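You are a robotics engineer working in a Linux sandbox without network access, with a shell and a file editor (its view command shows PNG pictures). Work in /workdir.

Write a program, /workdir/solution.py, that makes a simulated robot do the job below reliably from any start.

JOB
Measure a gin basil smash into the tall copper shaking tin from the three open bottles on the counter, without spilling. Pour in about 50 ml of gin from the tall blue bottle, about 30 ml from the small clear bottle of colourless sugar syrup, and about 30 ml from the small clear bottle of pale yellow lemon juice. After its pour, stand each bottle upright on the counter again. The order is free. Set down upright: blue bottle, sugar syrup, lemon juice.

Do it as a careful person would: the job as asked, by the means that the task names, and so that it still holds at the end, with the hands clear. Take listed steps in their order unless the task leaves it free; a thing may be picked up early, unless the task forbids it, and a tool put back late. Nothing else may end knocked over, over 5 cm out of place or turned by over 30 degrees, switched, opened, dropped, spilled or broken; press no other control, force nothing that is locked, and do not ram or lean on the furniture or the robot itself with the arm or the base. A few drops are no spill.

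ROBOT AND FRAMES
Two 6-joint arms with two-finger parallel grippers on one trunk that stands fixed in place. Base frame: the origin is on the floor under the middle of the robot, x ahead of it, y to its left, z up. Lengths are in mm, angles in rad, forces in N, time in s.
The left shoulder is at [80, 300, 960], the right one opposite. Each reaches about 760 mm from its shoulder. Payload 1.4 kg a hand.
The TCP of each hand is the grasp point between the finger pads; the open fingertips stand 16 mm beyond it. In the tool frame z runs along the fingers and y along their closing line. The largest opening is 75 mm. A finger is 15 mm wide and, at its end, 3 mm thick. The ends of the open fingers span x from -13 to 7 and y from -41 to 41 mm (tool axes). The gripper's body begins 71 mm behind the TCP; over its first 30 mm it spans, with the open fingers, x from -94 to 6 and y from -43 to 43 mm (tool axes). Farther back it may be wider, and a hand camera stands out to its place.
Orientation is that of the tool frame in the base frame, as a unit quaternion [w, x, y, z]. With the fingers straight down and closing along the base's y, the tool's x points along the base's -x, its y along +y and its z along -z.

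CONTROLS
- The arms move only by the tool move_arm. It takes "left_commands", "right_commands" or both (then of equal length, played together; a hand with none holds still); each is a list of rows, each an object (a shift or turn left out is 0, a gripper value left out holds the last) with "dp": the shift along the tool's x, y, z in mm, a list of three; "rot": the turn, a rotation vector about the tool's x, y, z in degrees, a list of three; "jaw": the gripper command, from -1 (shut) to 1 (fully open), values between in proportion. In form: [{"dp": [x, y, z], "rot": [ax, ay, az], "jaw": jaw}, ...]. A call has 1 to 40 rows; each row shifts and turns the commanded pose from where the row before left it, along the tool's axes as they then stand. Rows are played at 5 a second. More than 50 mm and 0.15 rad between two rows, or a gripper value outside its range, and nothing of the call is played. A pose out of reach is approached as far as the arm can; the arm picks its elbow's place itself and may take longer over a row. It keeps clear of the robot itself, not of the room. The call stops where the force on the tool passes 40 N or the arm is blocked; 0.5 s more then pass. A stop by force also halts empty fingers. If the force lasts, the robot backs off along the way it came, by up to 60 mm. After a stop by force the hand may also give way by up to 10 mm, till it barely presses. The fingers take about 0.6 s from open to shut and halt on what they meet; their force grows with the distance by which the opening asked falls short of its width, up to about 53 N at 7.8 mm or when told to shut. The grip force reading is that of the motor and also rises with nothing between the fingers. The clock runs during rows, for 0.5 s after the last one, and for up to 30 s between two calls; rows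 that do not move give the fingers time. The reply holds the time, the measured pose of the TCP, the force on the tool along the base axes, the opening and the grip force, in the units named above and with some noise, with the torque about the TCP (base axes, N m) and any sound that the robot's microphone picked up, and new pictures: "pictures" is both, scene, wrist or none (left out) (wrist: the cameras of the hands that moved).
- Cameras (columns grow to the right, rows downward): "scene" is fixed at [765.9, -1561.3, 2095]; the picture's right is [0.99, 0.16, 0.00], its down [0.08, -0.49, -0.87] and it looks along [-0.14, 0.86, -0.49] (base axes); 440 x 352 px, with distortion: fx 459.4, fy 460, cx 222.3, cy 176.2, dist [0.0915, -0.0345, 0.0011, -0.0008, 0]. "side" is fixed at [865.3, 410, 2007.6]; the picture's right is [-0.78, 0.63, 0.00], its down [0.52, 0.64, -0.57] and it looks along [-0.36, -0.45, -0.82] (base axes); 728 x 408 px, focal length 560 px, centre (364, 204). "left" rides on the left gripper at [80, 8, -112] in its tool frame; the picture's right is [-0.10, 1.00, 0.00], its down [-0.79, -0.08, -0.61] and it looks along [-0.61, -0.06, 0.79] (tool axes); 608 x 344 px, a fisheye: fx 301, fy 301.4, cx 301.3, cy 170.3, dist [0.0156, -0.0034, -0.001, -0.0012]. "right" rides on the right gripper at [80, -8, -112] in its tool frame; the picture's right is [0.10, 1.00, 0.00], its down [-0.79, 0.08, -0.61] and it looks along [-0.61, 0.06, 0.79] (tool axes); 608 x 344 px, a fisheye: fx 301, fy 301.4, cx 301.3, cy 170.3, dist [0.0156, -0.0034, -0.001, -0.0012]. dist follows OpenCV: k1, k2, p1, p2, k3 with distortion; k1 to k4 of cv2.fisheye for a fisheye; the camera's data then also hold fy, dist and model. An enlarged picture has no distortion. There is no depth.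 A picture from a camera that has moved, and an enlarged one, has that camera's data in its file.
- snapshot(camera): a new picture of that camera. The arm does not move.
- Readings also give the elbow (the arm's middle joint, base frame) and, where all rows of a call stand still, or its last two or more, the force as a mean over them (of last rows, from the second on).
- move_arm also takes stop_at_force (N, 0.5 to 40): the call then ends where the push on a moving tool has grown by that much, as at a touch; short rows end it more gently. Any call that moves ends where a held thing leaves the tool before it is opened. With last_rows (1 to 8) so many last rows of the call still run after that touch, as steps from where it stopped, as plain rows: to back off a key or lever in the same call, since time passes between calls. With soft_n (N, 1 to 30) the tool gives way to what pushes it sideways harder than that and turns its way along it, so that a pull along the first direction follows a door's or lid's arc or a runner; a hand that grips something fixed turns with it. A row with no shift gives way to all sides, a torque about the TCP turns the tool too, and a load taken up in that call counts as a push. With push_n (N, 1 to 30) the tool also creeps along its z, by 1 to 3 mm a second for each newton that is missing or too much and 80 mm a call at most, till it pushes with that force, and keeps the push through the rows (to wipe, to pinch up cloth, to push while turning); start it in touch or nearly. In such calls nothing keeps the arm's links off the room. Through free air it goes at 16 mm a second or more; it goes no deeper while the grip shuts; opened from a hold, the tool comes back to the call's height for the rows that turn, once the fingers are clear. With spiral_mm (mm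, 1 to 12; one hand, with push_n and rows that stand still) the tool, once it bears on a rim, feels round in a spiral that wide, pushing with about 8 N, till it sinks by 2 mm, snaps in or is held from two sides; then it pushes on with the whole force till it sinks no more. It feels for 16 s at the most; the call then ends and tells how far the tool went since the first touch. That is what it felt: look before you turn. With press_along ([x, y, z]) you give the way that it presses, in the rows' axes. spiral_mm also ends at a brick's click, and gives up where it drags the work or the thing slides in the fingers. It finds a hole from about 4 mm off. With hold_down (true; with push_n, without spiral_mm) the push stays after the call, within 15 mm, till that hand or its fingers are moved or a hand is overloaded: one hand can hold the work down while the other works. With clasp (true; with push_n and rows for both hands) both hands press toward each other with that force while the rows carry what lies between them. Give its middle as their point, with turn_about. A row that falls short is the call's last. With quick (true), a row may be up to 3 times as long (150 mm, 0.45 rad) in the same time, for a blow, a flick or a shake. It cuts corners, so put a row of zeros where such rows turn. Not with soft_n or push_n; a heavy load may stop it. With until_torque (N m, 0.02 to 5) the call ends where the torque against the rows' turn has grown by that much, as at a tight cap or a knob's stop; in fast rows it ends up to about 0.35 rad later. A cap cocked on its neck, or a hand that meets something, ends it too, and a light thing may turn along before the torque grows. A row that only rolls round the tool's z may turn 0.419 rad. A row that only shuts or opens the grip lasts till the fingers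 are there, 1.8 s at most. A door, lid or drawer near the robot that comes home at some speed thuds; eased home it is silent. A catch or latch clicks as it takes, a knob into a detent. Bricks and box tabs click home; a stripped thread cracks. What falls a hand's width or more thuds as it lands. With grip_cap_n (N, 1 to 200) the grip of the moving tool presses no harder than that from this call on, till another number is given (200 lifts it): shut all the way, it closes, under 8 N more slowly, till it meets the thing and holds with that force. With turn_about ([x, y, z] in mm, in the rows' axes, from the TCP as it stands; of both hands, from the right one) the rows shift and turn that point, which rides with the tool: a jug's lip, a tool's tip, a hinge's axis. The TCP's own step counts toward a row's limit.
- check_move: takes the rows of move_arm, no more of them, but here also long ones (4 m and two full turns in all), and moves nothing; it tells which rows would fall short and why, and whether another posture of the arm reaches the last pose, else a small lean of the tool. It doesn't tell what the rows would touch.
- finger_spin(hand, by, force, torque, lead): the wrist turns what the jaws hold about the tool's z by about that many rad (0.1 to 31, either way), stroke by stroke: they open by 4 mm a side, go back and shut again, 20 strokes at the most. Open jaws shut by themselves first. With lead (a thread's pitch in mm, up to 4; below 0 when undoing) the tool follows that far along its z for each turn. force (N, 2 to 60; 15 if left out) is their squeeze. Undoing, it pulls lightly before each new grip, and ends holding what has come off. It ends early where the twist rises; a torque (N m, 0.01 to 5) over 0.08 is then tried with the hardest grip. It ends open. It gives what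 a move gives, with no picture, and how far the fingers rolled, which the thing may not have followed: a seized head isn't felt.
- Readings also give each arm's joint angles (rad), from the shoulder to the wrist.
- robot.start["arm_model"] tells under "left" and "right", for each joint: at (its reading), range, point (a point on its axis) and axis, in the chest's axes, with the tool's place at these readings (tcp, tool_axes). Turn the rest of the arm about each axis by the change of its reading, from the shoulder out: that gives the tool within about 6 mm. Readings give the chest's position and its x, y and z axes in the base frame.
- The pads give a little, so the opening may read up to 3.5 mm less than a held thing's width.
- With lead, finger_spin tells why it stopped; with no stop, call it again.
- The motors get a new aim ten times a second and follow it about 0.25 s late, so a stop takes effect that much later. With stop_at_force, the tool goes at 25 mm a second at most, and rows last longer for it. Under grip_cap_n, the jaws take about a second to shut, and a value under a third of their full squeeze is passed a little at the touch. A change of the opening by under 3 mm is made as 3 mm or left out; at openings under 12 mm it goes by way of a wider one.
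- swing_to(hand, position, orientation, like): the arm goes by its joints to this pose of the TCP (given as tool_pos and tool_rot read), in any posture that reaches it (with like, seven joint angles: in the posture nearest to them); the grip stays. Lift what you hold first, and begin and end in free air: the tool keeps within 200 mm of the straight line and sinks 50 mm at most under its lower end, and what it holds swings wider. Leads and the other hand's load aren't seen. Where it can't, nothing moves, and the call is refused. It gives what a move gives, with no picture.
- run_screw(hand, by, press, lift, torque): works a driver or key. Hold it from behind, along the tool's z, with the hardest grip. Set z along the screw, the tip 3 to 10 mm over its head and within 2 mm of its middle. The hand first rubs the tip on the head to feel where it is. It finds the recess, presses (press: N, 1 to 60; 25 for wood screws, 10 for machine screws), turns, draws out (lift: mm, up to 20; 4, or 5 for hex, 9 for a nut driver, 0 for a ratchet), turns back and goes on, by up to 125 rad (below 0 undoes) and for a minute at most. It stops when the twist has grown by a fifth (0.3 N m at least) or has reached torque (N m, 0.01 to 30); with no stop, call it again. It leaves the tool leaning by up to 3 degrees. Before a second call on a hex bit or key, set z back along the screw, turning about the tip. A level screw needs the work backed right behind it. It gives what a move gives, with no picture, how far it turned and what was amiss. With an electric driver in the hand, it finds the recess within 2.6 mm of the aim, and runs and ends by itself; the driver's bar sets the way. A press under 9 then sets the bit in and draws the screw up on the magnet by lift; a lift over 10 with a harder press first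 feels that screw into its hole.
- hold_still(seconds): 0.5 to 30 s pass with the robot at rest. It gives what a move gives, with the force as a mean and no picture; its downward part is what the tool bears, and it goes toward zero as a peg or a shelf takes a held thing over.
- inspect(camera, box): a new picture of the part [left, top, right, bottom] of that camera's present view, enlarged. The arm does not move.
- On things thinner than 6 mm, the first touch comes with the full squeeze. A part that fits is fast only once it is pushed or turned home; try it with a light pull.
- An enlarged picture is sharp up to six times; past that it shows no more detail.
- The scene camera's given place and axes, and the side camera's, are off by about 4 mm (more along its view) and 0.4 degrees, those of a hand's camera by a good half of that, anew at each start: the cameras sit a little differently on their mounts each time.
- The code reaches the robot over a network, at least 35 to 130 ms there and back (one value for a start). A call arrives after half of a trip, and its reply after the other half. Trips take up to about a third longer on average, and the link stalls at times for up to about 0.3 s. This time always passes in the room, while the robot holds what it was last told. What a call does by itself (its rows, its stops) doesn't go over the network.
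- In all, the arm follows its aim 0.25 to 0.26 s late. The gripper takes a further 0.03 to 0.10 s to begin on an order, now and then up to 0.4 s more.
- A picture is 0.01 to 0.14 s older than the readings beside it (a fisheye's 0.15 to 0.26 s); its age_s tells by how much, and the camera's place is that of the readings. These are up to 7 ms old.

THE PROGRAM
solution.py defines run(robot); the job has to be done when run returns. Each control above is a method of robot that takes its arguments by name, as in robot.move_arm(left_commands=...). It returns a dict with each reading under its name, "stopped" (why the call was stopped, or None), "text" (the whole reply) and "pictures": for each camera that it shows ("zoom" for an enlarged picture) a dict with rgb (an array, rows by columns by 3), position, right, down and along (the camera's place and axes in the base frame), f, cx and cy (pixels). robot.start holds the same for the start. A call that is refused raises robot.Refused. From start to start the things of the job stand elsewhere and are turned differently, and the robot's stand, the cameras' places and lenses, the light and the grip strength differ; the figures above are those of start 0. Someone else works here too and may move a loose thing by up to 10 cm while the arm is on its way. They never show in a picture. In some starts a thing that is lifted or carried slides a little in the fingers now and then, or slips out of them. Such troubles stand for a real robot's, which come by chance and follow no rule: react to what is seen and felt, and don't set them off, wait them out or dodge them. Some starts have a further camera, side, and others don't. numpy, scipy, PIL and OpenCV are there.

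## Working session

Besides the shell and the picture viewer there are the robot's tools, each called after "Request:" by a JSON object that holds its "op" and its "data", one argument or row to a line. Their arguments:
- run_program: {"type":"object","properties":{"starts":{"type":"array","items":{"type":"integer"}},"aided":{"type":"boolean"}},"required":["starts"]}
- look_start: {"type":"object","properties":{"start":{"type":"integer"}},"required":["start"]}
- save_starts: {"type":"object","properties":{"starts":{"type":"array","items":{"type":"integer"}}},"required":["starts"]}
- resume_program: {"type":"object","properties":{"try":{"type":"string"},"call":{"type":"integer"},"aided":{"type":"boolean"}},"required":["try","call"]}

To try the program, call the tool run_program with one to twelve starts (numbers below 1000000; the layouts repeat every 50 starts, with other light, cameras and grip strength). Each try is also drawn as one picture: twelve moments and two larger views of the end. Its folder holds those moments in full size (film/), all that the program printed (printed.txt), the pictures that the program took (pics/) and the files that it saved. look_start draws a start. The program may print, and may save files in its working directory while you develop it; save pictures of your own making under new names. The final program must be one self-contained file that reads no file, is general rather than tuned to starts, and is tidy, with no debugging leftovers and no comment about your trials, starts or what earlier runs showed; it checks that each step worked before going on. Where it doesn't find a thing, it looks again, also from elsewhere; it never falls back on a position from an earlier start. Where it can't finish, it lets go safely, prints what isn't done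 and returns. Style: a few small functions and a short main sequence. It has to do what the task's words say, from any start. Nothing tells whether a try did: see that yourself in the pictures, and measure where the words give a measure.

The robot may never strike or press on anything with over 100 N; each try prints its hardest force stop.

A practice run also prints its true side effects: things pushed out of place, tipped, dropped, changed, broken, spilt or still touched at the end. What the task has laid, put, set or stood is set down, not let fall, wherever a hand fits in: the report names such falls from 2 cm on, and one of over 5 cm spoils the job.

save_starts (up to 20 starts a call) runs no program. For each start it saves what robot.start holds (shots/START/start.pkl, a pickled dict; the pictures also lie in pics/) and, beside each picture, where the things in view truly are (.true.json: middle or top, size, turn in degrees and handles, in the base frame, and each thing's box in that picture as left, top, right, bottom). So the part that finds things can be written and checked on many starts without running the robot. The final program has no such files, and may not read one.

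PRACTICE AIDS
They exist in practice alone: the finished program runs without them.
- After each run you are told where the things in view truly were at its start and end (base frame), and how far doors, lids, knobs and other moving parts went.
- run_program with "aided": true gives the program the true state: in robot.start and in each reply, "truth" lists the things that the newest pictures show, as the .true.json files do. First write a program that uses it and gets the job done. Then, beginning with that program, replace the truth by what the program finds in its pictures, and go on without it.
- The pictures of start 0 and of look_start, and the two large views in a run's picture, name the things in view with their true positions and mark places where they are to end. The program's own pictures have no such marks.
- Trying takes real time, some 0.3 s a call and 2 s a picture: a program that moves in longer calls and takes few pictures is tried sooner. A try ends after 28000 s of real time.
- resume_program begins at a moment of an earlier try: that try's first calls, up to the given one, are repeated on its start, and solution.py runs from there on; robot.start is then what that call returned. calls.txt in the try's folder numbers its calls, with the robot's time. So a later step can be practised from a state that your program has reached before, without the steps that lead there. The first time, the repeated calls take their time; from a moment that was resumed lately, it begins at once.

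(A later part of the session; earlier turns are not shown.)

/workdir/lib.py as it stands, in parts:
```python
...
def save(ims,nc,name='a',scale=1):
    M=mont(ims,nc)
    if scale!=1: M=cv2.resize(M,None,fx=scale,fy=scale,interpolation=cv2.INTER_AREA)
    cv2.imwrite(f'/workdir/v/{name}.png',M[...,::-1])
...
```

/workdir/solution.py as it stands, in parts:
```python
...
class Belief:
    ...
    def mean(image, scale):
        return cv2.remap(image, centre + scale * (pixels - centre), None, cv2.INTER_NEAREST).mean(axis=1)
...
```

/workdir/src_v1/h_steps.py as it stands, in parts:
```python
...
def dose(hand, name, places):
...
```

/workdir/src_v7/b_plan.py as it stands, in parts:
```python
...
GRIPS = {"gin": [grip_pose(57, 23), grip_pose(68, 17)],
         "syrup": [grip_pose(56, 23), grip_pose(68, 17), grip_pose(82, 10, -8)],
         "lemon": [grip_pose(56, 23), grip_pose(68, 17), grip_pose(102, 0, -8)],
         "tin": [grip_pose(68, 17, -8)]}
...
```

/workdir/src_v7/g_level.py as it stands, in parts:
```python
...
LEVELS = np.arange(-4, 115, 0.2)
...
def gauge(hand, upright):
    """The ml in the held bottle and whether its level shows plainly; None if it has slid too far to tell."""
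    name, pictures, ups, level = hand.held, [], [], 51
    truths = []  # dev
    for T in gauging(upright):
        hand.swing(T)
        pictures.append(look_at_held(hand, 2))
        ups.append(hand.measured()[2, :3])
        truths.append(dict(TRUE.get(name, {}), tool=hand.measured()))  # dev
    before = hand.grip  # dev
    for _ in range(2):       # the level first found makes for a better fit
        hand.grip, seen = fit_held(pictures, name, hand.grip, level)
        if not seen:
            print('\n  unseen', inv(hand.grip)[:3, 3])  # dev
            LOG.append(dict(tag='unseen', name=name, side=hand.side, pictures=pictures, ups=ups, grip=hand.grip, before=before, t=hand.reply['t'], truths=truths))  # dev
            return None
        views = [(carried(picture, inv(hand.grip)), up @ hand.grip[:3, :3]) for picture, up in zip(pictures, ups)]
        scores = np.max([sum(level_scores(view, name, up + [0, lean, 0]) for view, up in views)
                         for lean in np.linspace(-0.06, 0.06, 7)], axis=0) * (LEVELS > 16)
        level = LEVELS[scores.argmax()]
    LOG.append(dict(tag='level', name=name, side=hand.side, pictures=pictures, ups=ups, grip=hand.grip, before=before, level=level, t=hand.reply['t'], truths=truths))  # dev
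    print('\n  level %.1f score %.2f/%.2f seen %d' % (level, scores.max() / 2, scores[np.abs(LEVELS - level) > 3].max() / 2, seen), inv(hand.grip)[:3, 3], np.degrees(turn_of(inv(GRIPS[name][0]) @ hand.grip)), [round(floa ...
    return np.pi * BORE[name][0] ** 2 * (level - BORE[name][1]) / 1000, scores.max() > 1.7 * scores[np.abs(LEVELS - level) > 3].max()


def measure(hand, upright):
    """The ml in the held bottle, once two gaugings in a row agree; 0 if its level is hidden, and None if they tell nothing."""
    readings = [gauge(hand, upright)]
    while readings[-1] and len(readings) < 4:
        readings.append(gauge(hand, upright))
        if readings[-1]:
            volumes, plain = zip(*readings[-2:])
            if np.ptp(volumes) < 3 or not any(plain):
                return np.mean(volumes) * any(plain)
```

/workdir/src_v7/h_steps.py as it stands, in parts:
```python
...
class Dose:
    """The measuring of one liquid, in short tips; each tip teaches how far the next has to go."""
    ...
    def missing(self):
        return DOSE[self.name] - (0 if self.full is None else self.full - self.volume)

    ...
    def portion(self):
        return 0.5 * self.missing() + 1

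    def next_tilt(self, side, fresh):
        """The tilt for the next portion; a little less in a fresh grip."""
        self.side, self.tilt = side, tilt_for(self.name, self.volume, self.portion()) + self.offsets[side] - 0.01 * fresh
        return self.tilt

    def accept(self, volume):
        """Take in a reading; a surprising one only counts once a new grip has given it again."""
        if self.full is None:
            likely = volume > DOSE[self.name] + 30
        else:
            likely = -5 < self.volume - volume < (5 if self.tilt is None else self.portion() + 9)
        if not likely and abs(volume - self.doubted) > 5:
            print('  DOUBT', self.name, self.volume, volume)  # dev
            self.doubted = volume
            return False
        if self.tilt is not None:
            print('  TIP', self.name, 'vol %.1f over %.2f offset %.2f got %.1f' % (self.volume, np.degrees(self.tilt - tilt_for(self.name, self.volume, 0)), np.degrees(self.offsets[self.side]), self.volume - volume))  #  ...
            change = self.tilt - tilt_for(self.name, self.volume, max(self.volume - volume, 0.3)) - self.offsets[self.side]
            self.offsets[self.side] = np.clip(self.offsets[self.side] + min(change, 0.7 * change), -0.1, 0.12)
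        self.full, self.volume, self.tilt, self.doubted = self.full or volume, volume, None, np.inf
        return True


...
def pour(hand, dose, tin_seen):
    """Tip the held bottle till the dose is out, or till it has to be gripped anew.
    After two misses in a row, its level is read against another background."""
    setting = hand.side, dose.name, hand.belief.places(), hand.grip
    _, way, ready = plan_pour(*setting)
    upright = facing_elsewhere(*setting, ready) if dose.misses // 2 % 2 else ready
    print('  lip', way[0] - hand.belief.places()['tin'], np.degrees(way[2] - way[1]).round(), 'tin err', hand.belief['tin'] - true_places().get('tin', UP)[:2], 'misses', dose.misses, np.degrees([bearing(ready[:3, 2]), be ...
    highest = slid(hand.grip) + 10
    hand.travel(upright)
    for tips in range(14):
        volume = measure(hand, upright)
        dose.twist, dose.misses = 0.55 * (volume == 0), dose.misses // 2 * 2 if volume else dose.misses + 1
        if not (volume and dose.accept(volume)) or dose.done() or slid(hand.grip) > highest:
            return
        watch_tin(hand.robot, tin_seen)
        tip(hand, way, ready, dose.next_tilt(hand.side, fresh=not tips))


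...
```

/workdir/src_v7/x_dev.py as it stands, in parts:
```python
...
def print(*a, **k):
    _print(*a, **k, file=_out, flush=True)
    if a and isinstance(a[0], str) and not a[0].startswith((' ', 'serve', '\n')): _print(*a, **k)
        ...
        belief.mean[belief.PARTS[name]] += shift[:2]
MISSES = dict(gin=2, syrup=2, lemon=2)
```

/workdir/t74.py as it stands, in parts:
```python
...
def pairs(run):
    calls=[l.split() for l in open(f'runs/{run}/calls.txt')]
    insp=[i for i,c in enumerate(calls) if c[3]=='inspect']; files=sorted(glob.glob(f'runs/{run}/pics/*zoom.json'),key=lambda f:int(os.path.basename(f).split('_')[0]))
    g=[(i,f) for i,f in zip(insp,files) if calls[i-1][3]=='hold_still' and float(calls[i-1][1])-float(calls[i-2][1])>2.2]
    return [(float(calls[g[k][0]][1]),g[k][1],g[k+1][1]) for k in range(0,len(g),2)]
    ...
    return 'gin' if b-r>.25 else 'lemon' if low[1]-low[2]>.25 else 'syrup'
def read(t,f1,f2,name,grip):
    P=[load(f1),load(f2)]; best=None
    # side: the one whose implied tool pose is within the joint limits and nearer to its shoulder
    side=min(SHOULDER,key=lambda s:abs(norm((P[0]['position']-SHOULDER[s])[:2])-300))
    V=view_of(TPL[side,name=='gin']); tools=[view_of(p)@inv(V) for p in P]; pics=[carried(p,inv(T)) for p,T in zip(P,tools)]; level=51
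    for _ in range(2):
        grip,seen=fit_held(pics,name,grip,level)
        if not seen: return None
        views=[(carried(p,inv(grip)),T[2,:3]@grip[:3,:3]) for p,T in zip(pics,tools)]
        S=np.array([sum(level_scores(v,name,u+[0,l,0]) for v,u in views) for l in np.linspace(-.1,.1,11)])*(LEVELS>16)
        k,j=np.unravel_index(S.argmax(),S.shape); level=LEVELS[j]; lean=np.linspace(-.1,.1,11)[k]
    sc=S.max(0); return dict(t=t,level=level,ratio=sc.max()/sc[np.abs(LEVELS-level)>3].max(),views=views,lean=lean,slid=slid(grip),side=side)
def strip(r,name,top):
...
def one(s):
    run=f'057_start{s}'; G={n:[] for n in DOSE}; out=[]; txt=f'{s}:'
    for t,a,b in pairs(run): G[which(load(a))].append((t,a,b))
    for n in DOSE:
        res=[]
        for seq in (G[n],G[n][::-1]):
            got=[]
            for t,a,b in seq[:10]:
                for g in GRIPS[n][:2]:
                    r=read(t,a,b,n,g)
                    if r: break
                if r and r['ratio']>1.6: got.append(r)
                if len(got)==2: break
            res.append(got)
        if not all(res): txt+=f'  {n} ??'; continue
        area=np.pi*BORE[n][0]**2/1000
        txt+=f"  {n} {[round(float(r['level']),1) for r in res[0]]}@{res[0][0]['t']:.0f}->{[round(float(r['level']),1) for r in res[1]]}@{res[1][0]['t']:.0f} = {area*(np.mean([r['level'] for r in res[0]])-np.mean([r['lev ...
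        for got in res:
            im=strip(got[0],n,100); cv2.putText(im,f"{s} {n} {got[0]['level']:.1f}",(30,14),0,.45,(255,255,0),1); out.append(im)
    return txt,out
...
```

View /workdir/v/c43.png

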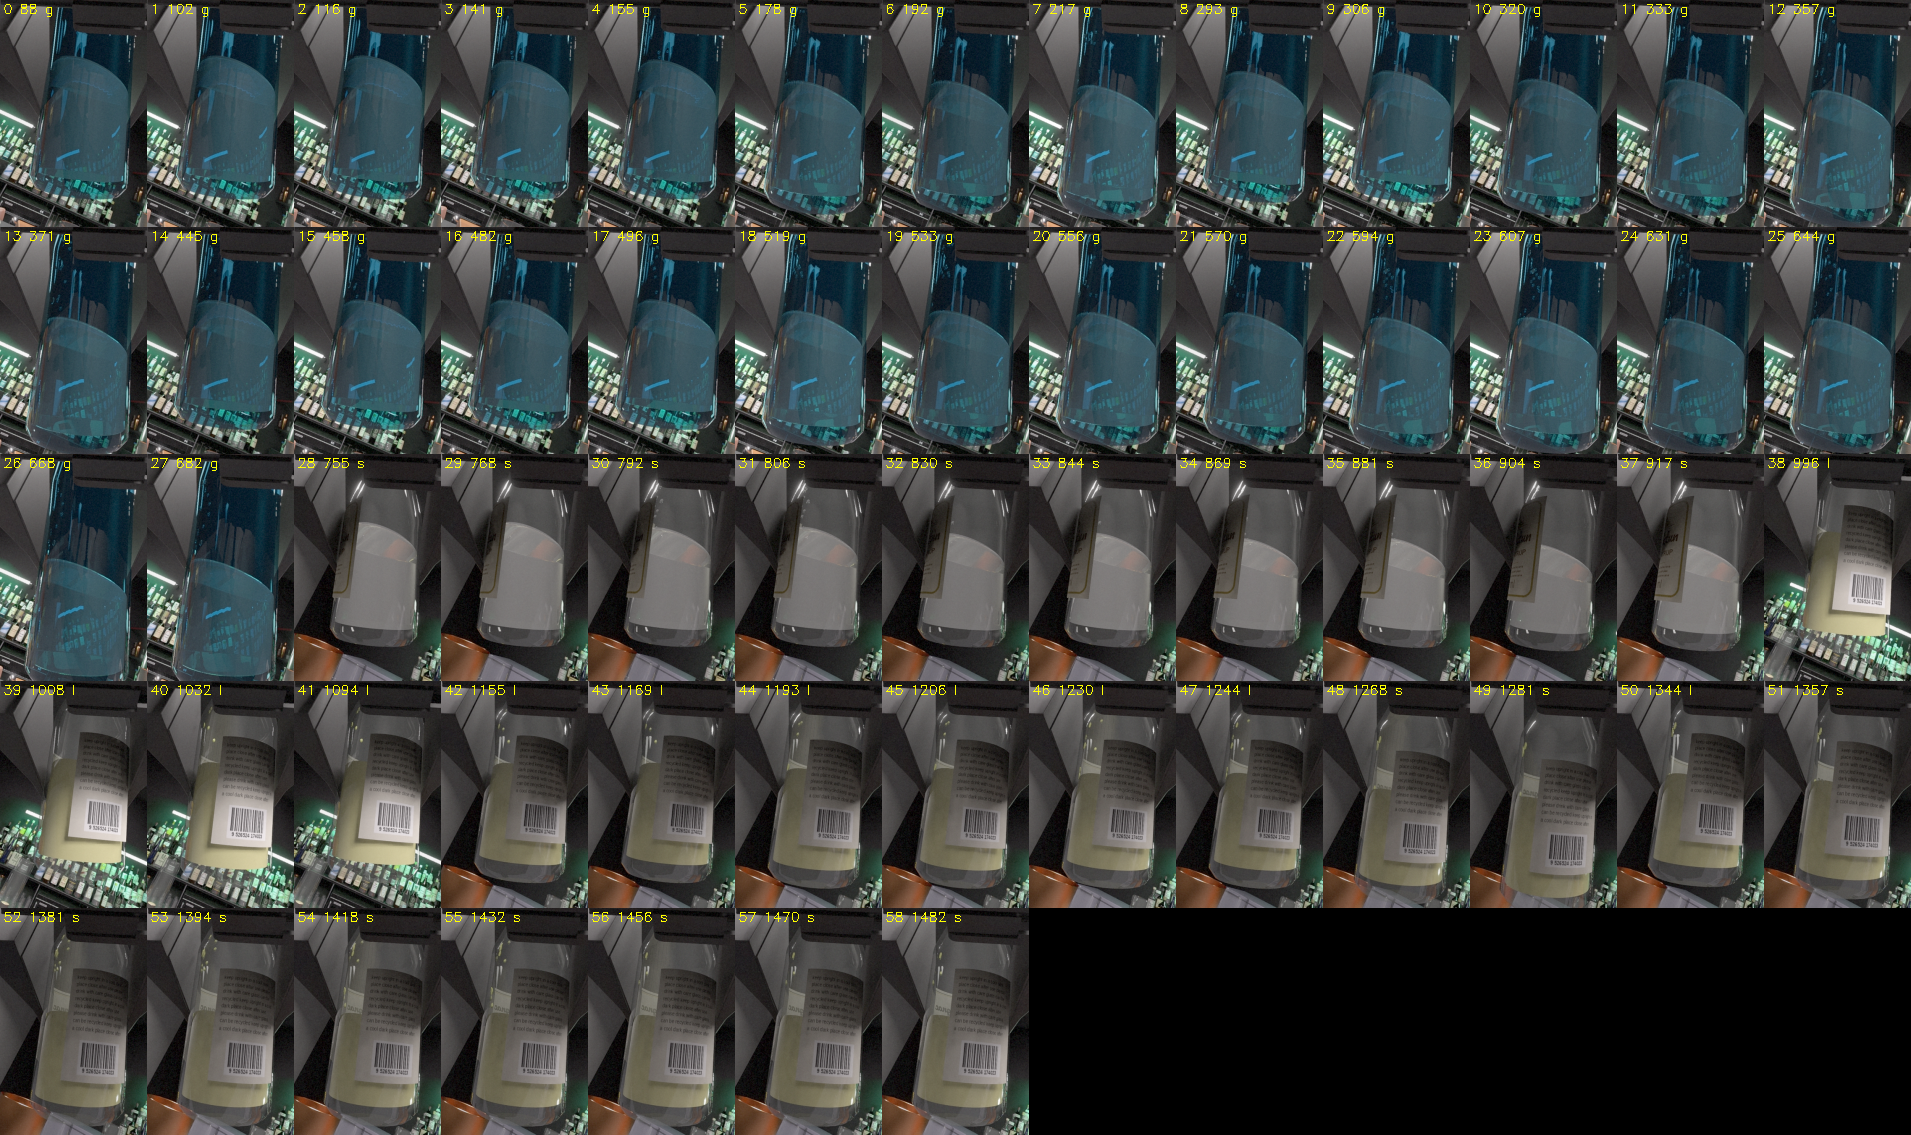

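View /workdir/v/c40.png

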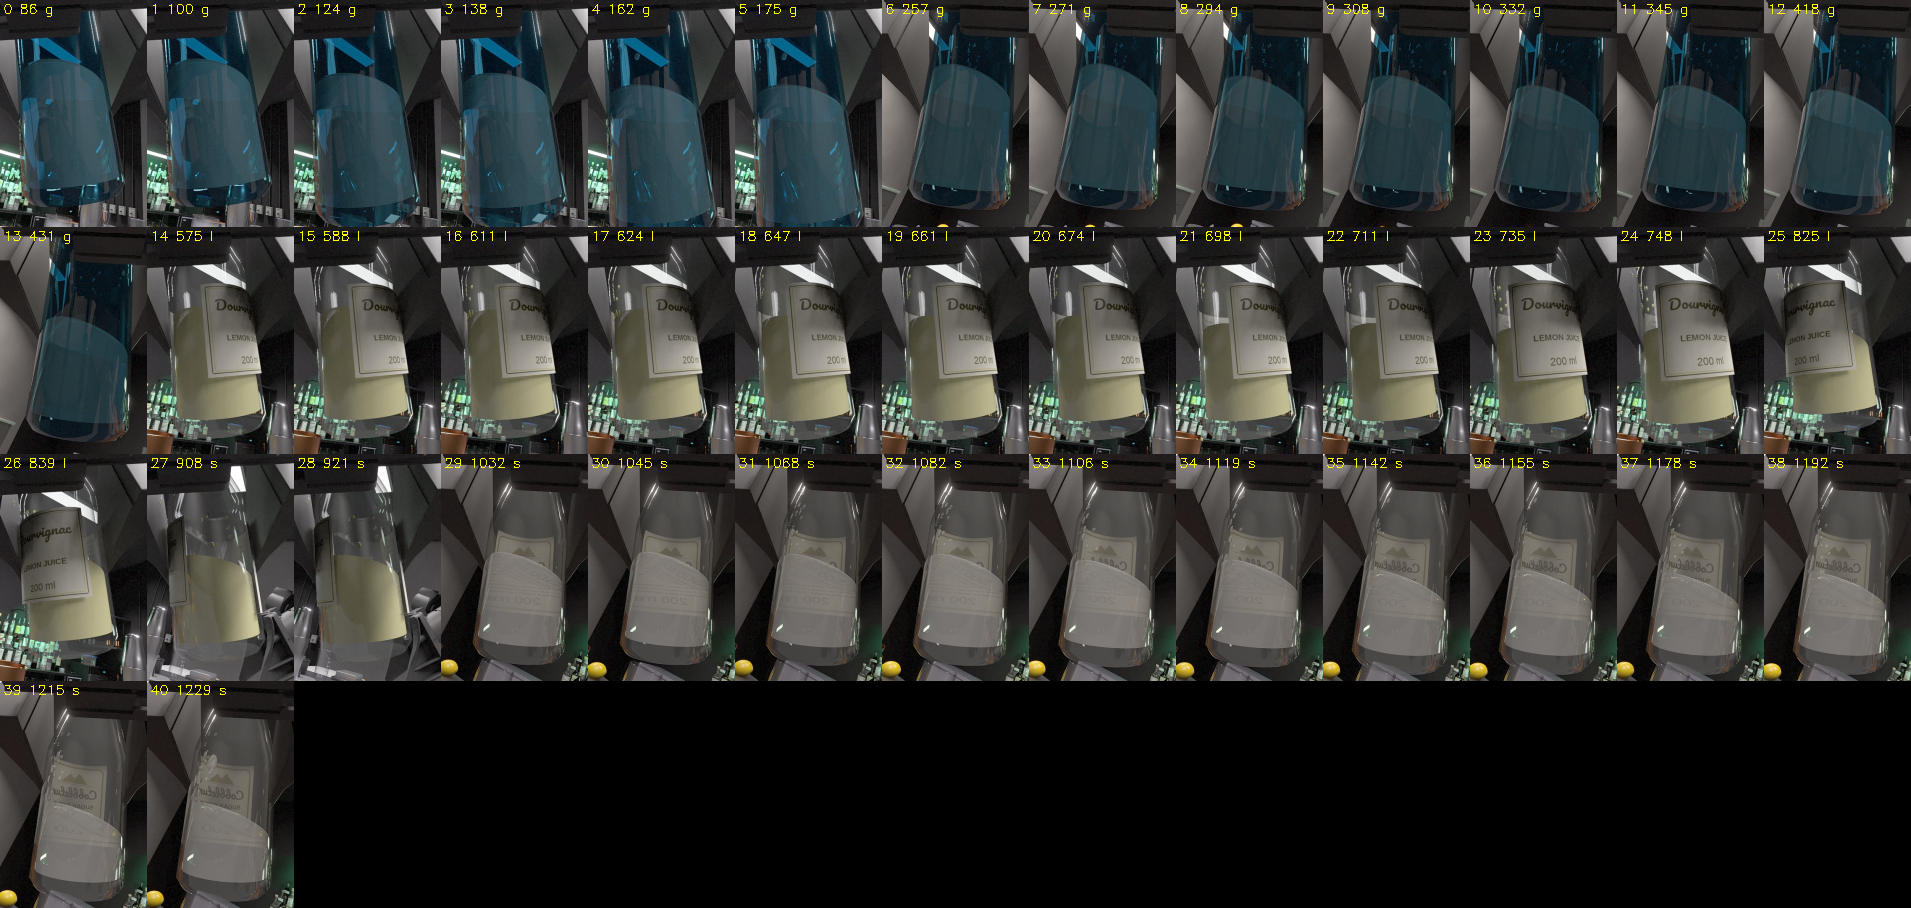

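View /workdir/v/c44.png

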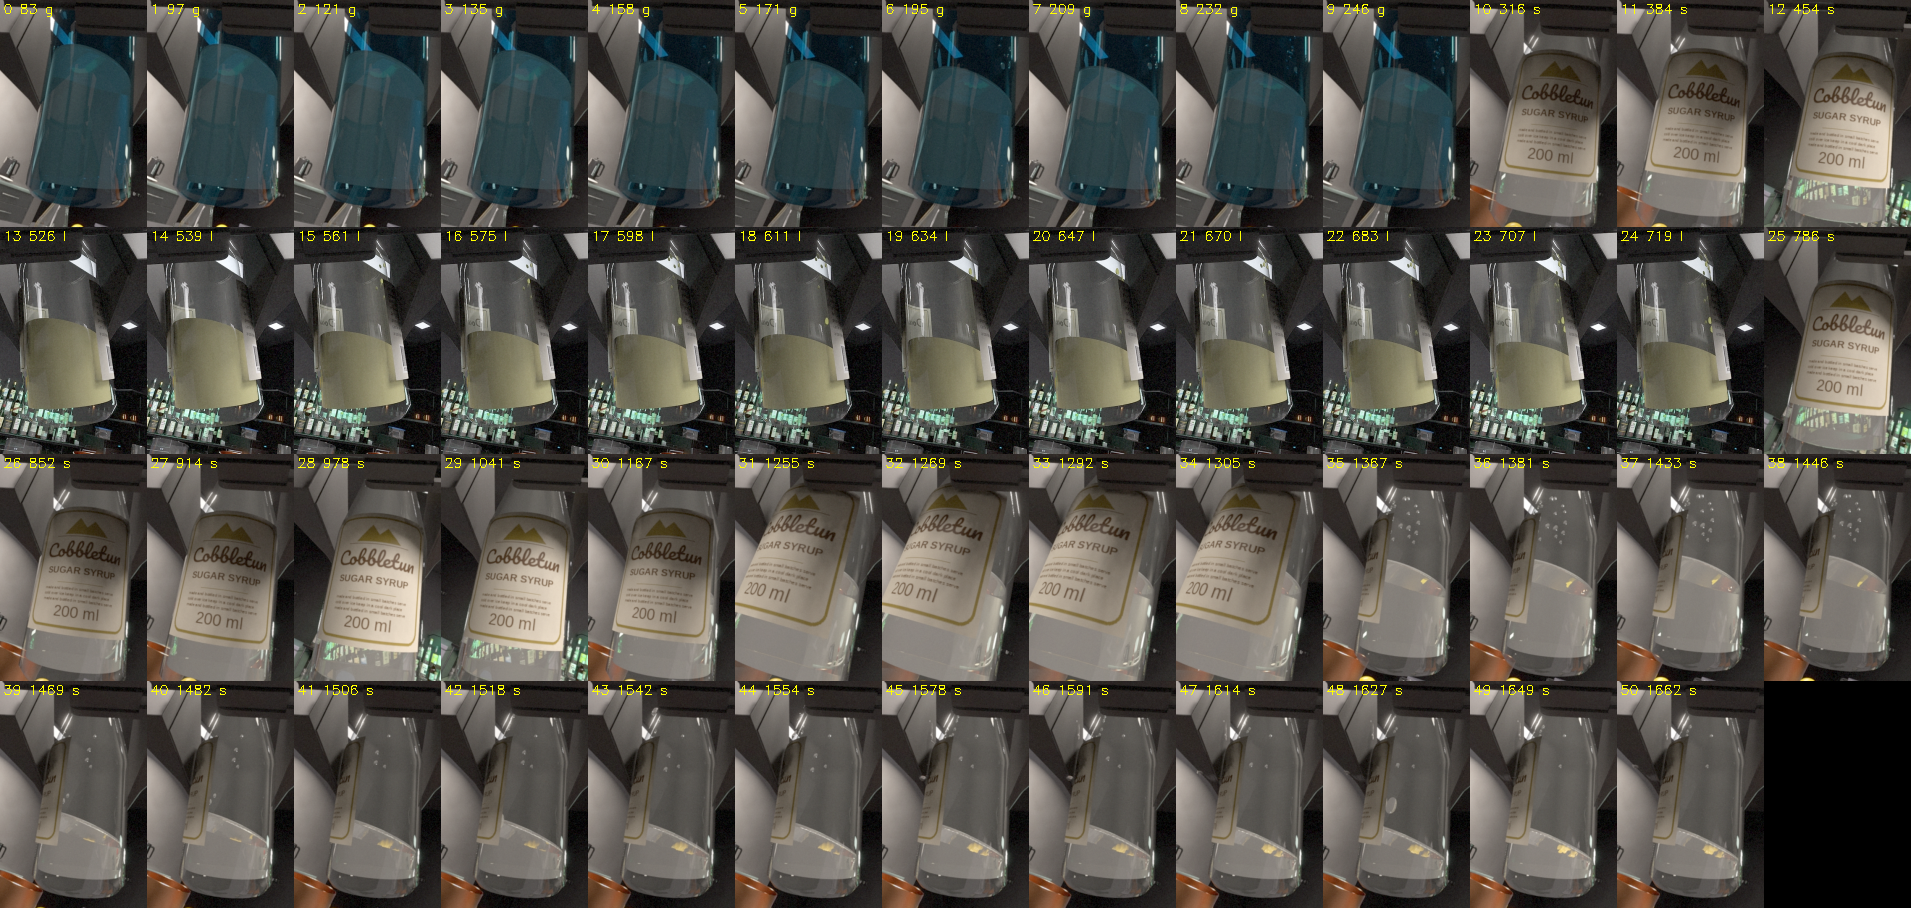

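View /workdir/v/c46.png

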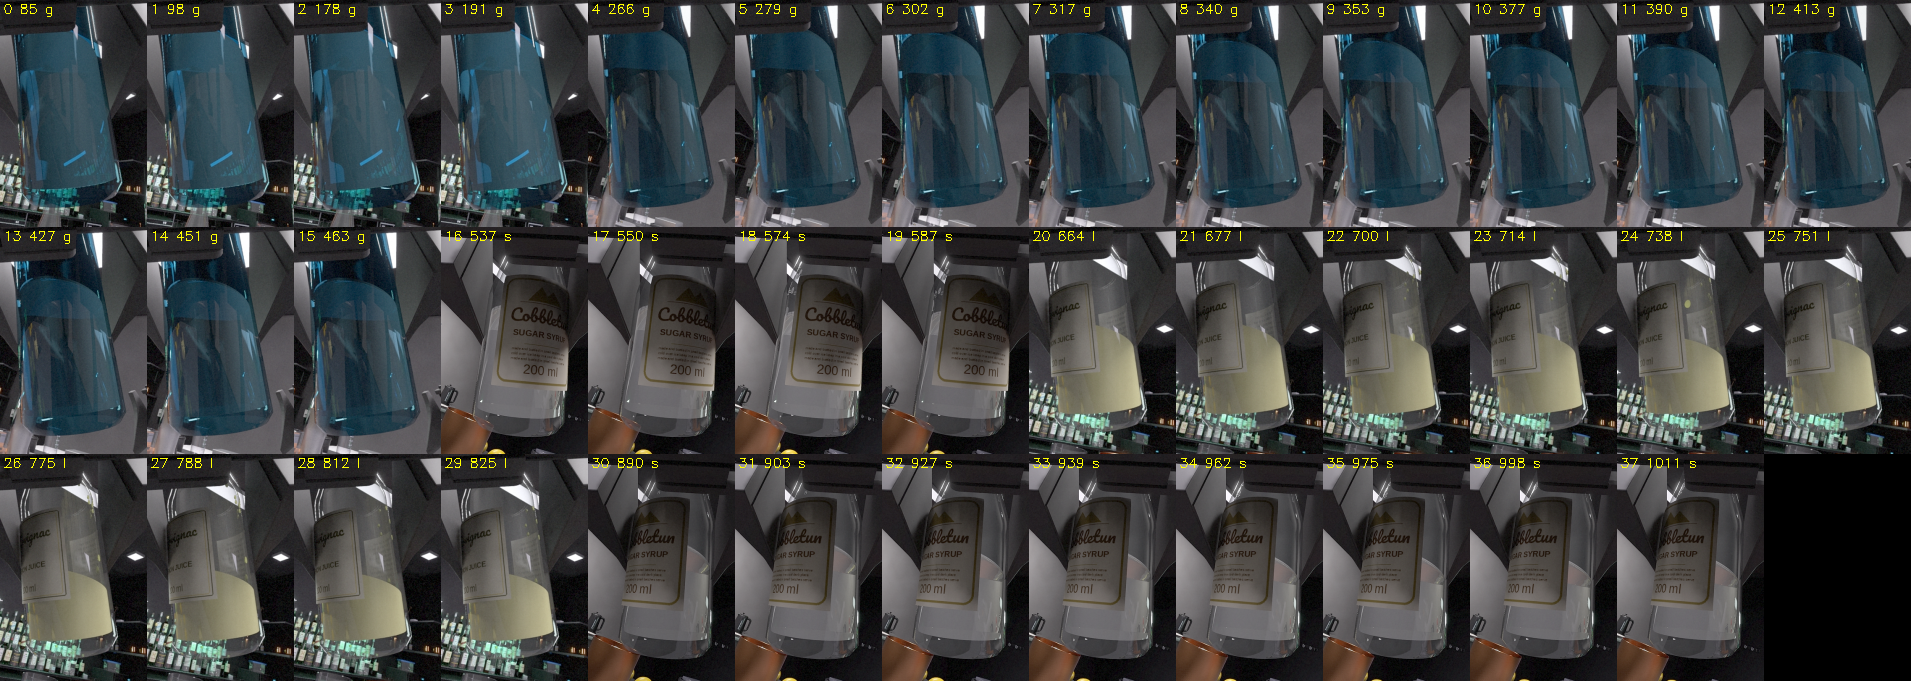

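```bash
cd /workdir; sed -i 's/^def read(t,f1,f2,name,grip):/def read(t,f1,f2,name,grip,side=None):/; s/    side=min(SHOULDER/    side=side or min(SHOULDER/' t74.py; cat > t76.py <<'EOF'
from t74 import *
J=[(40,'gin',0,'left'),(40,'gin',1,'left'),(40,'lemon',27,'left'),(40,'syrup',29,'right'),(40,'syrup',30,'right'),
   (43,'syrup',37,'right'),(43,'lemon',38,'right'),(43,'lemon',39,'right'),(43,'lemon',42,'right'),(43,'lemon',58,'right'),(43,'gin',2,'right'),
   (46,'syrup',16,'right'),(46,'syrup',17,'right'),(46,'syrup',19,'right'),
   (44,'syrup',31,'right'),(44,'syrup',32,'right'),(44,'syrup',33,'right'),(44,'syrup',34,'right'),(44,'syrup',35,'right'),(44,'syrup',37,'right'),(44,'syrup',39,'right'),(44,'syrup',50,'right')]
def job(j):
    s,n,k,side=j; t,a,b=pairs(f'057_start{s}')[k]
    for gi,g in enumerate(GRIPS[n]):
        r=read(t,a,b,n,g,side)
        if r:
            im=strip(r,n,100); cv2.putText(im,f"{s} {n[0]} #{k} {r['level']:.1f}",(30,14),0,.45,(255,255,0),1)
            return f"{j} grip{gi} level {r['level']:.1f} ratio {r['ratio']:.1f} slid {r['slid']:.0f}",im
    return f'{j} unseen',None
with Pool(2) as p: R=p.map(job,J,1)
for t,_ in R: print(t)
save([r[1] for r in R if r[1] is not None],11,'a')
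EOF
time python t76.py
```

```text
(40, 'gin', 0, 'left') grip0 level 74.6 ratio 2.2 slid 57
(40, 'gin', 1, 'left') grip0 level 74.4 ratio 2.1 slid 57
(40, 'lemon', 27, 'left') grip0 level 49.2 ratio 4.9 slid 58
(40, 'syrup', 29, 'right') grip0 level 50.4 ratio 5.4 slid 60
(40, 'syrup', 30, 'right') grip0 level 50.6 ratio 5.3 slid 60
(43, 'syrup', 37, 'right') grip0 level 51.4 ratio 4.0 slid 52
(43, 'lemon', 38, 'right') grip0 level 59.2 ratio 2.3 slid 53
(43, 'lemon', 39, 'right') grip0 level 59.6 ratio 2.4 slid 53
(43, 'lemon', 42, 'right') grip0 level 57.8 ratio 1.5 slid 55
(43, 'lemon', 58, 'right') grip0 level 47.4 ratio 2.4 slid 62
(43, 'gin', 2, 'right') grip0 level 75.0 ratio 7.1 slid 54
(46, 'syrup', 16, 'right') grip0 level 61.0 ratio 1.3 slid 58
(46, 'syrup', 17, 'right') grip0 level 60.8 ratio 1.2 slid 58
(46, 'syrup', 19, 'right') grip0 level 57.4 ratio 1.1 slid 58
(44, 'syrup', 31, 'right') grip0 level 38.0 ratio 1.5 slid 48
(44, 'syrup', 32, 'right') grip0 level 36.6 ratio 1.5 slid 47
(44, 'syrup', 33, 'right') grip0 level 37.0 ratio 1.2 slid 47
(44, 'syrup', 34, 'right') grip0 level 35.4 ratio 1.2 slid 47
(44, 'syrup', 35, 'right') grip0 level 49.8 ratio 3.7 slid 64
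(44, 'syrup', 37, 'right') grip0 level 49.8 ratio 3.7 slid 62
(44, 'syrup', 39, 'right') grip0 level 31.8 ratio 2.8 slid 62
(44, 'syrup', 50, 'right') grip0 level 23.0 ratio 5.2 slid 62
real	1m16.078s
user	2m18.121s
sys	0m5.571s
```

View /workdir/v/a.png

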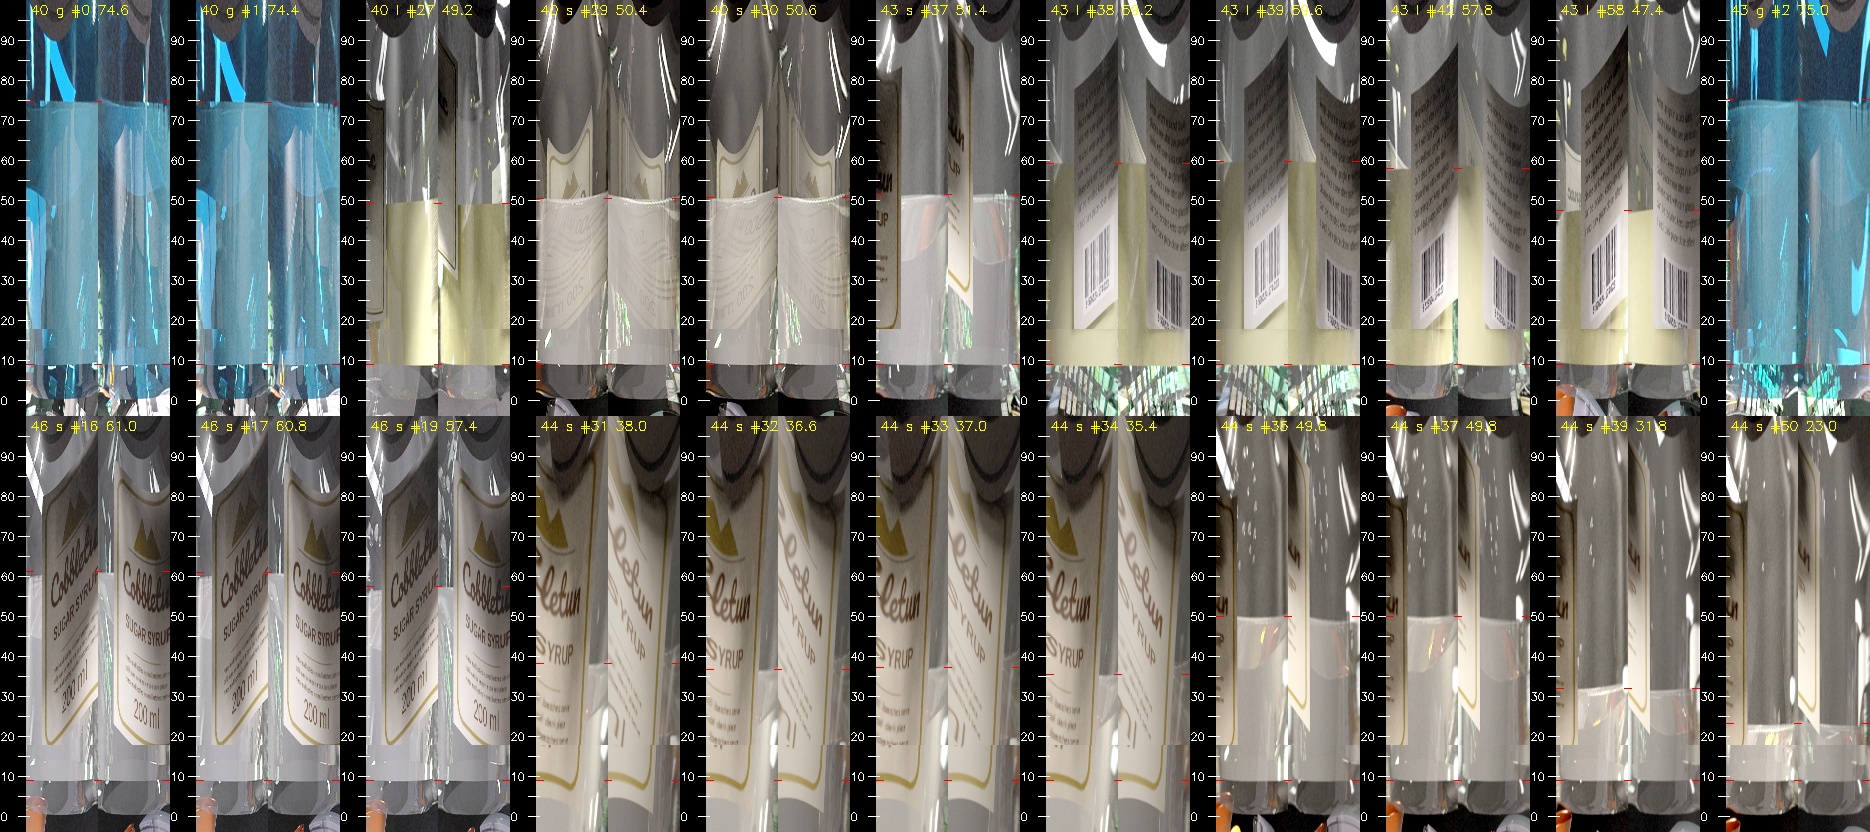

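```bash
cd /workdir; cat > t77.py <<'EOF'
import re,glob,numpy as np
rows=[]
for f in sorted(glob.glob('runs/05[2-6]*/dev.txt')):
    first={}; name=None; cur=[]
    for l in open(f):
        if l.startswith('serve'): name=l.split()[1]; cur=[]
        m=re.search(r'level ([\d.]+) score ([\d.]+)/([\d.]+)',l)
        if m and name not in first: cur.append((float(m[1]),float(m[2])/float(m[3])))
        if l.startswith('   tin ') and name not in first and len(cur)>1: first[name]=cur[-2:]; rows.append((f[5:-8],name,*np.round(cur[-2:],1).ravel()))
for n in ('gin','syrup','lemon'):
    R=[r for r in rows if r[1]==n]; lo=np.array([min(r[3],r[5]) for r in R]); me=np.array([(r[3]+r[5])/2 for r in R])
    print(n,len(R),'min<1.7:',(lo<1.7).sum(),'min<2:',(lo<2).sum(),'mean<2',(me<2).sum(),'mean<2.3',(me<2.3).sum())
for r in rows:
    if min(r[3],r[5])<2.2: print(r[:2],[float(x) for x in r[2:]])
EOF
python t77.py
```

```text
gin 34 min<1.7: 1 min<2: 2 mean<2 2 mean<2.3 2
syrup 33 min<1.7: 0 min<2: 2 mean<2 1 mean<2.3 4
lemon 34 min<1.7: 3 min<2: 10 mean<2 8 mean<2.3 9
('052_start71', 'lemon') [58.8, 1.9, 59.2, 1.9]
('052_start73', 'gin') [93.8, 1.6, 94.4, 2.0]
('053_start75', 'lemon') [55.4, 1.8, 56.0, 1.9]
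('053_start78', 'lemon') [51.2, 1.8, 50.6, 1.4]
('053_start82', 'lemon') [51.0, 1.8, 50.8, 1.9]
('053_start84', 'gin') [99.0, 2.0, 99.0, 1.8]
('054_start101', 'lemon') [58.8, 1.8, 59.4, 1.9]
('054_start104', 'lemon') [59.4, 3.0, 59.4, 1.8]
('054_start86', 'lemon') [57.0, 2.0, 56.6, 1.4]
('054_start87', 'lemon') [64.2, 1.8, 64.6, 1.4]
('054_start87', 'syrup') [53.0, 1.7, 52.4, 1.9]
('054_start88', 'lemon') [62.8, 1.8, 62.2, 2.1]
('055_start88', 'lemon') [63.4, 2.9, 63.4, 2.0]
('055_start88', 'syrup') [49.2, 1.9, 48.8, 2.1]
('056_start88', 'lemon') [63.0, 1.9, 63.2, 2.5]
('056_start88', 'syrup') [51.0, 2.3, 51.0, 2.1]
```

```bash
cd /workdir; python - <<'EOF'
def sub(p,old,new):
    s=open(p).read(); assert s.count(old)==1,(p,old); open(p,'w').write(s.replace(old,new))
g='/workdir/src/g_level.py'; h='/workdir/src/h_steps.py'
sub(g,'"""The ml in the held bottle and whether its level shows plainly; None if it has slid too far to tell."""',
      '"""The ml in the held bottle and how far its level stands out from other edges; None if it has slid too far to tell."""')
sub(g,'scores.max() > 1.7 * scores[np.abs(LEVELS - level) > 3].max()\n','scores.max() / scores[np.abs(LEVELS - level) > 3].max()\n')
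sub(g,'def measure(hand, upright):','def measure(hand, upright, least):')
sub(g,'''            volumes, plain = zip(*readings[-2:])
            if np.ptp(volumes) < 3 or not any(plain):
                return np.mean(volumes) * any(plain)
''','''            volumes, contrasts = zip(*readings[-2:])
            if max(contrasts) < least:
                return 0
            if np.ptp(volumes) < 3:
                return np.mean(volumes)
''')
sub(h,'''    def accept(self, volume):
''','''    def least_contrast(self):
        """How plainly the level has to show. The syrup's label can mislead the fit, so it is turned well aside at first."""
        return 2.3 if self.name == "syrup" and self.full is None and self.grips < 8 else 1.7

    def count_miss(self, volume):
        """Ask for a grip from another direction if the level was hidden, and at every second miss in a row."""
        self.misses = self.misses // 2 * 2 if volume else self.misses + 1
        self.twist = 0.55 * (volume == 0 or (volume is None and self.misses % 2 == 0))

    def accept(self, volume):
''')
sub(h,'''        if self.tilt is not None:
            print('  TIP\'''','''        if not likely and volume > (self.full or np.inf):        # the readings so far were all too low; their differences hold
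            self.full += volume - self.volume + (0 if self.tilt is None else self.portion() / 2)
        elif self.tilt is not None:
            print('  TIP\'''')
sub(h,'''        volume = measure(hand, upright)
        dose.twist, dose.misses = 0.55 * (volume == 0), dose.misses // 2 * 2 if volume else dose.misses + 1
''','''        volume = measure(hand, upright, dose.least_contrast())
        dose.count_miss(volume)
''')
sub('/workdir/src/x_dev.py','MISSES = dict(gin=2, syrup=2, lemon=2)','MISSES = dict(gin=0, syrup=0, lemon=0)')
EOF
sh final.sh; python unused.py; diff final_v7.py solution.py; cat > t78.py <<'EOF'
import solution as S, numpy as np
def play(name, seq):
    d=S.Dose(name); d.grips=1; o=[]
    for v in seq:
        if v=='tip': d.next_tilt('right',False); continue
        d.count_miss(v); ok=bool(v) and d.accept(v); o.append((v,ok,round(d.missing(),1),d.misses,d.twist))
    print(o)
play('syrup',[None,None,None,0,62,'tip',0,90.5,90.5,'tip',80])
play('syrup',[100,'tip',101,'tip',90,'tip',None,84,'tip',71])
play('syrup',[100,'tip',77,'tip',96,96])
play('gin',[70,70,'tip',60])
class H: pass
for seq in ([(90,3),(91,3)],[(90,1.2),(70,1.3)],[(90,3),(70,1.3),(90,3),(90.5,2)],[(90,3),None],[None],[(90,2),(90,2.1)]):
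    it=iter(seq); S.gauge=lambda h,u: next(it); print(seq,S.measure(None,None,2.3))
EOF
python t78.py
```

```text
unused defs ['run']
unused names ['_', 'PARTS']
undefined []
unused attrs set()
1130 lines; longest 150
828c828
<     """The ml in the held bottle and whether its level shows plainly; None if it has slid too far to tell."""
---
>     """The ml in the held bottle and how far its level stands out from other edges; None if it has slid too far to tell."""
842c842
<     return np.pi * BORE[name][0] ** 2 * (level - BORE[name][1]) / 1000, scores.max() > 1.7 * scores[np.abs(LEVELS - level) > 3].max()
---
>     return np.pi * BORE[name][0] ** 2 * (level - BORE[name][1]) / 1000, scores.max() / scores[np.abs(LEVELS - level) > 3].max()
845c845
< def measure(hand, upright):
---
> def measure(hand, upright, least):
851,853c851,855
<             volumes, plain = zip(*readings[-2:])
<             if np.ptp(volumes) < 3 or not any(plain):
<                 return np.mean(volumes) * any(plain)
---
>             volumes, contrasts = zip(*readings[-2:])
>             if max(contrasts) < least:
>                 return 0
>             if np.ptp(volumes) < 3:
>                 return np.mean(volumes)
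1000a1003,1011
>     def least_contrast(self):
>         """How plainly the level has to show. The syrup's label can mislead the fit, so it is turned well aside at first."""
>         return 2.3 if self.name == "syrup" and self.full is None and self.grips < 8 else 1.7
> 
>     def count_miss(self, volume):
>         """Ask for a grip from another direction if the level was hidden, and at every second miss in a row."""
>         self.misses = self.misses // 2 * 2 if volume else self.misses + 1
>         self.twist = 0.55 * (volume == 0 or (volume is None and self.misses % 2 == 0))
> 
1010c1021,1023
<         if self.tilt is not None:
---
>         if not likely and volume > (self.full or np.inf):        # the readings so far were all too low; their differences hold
>             self.full += volume - self.volume + (0 if self.tilt is None else self.portion() / 2)
>         elif self.tilt is not None:
1043,1044c1056,1057
<         volume = measure(hand, upright)
<         dose.twist, dose.misses = 0.55 * (volume == 0), dose.misses // 2 * 2 if volume else dose.misses + 1
---
>         volume = measure(hand, upright, dose.least_contrast())
>         dose.count_miss(volume)
[(None, False, 30.0, 1, 0.0), (None, False, 30.0, 2, 0.55), (None, False, 30.0, 3, 0.0), (0, False, 30.0, 4, 0.55), (62, True, 30.0, 4, 0.0), (0, False, 30.0, 5, 0.55), (90.5, False, 30.0, 4, 0.0), (90.5, True, 22.0, 4, 0.0), (80, True, 11.5, 4, 0.0)]
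[(100, True, 30.0, 0, 0.0), (101, True, 31.0, 0, 0.0), (90, True, 20.0, 0, 0.0), (None, False, 20.0, 1, 0.0), (84, True, 14.0, 0, 0.0), (71, True, 1.0, 0, 0.0)]
[(100, True, 30.0, 0, 0.0), (77, True, 7.0, 0, 0.0), (96, False, 7.0, 0, 0.0), (96, True, 26.0, 0, 0.0)]
[(70, False, 50.0, 0, 0.0), (70, True, 50.0, 0, 0.0), (60, True, 40.0, 0, 0.0)]
[(90, 3), (91, 3)] 90.5
[(90, 1.2), (70, 1.3)] 0
[(90, 3), (70, 1.3), (90, 3), (90.5, 2)] 90.25
[(90, 3), None] None
[None] None
[(90, 2), (90, 2.1)] 0
```

```bash
cd /workdir; cp solution.py final_v8.py; rm -rf src_v8; cp -r src src_v8; md5sum solution.py; ls runs | sed 's/.*start//' | sort -n | uniq | tr '\n' ' '
```

```text
83ec077e38c1dd6a504e213ae673a3b1  solution.py
0 1 2 3 4 5 6 7 8 9 10 11 12 13 14 15 16 17 18 19 20 21 22 23 24 25 26 27 28 29 30 31 32 33 34 35 36 37 38 39 40 41 42 43 44 45 46 47 48 49 50 51 52 53 54 55 56 57 58 59 60 61 62 63 64 65 66 67 68 69 70 71 72 73 74 75 76 77 78 79 80 81 82 83 84 85 86 87 88 89 101 102 103 104 105 106 107 108 109 110 111 124 
```

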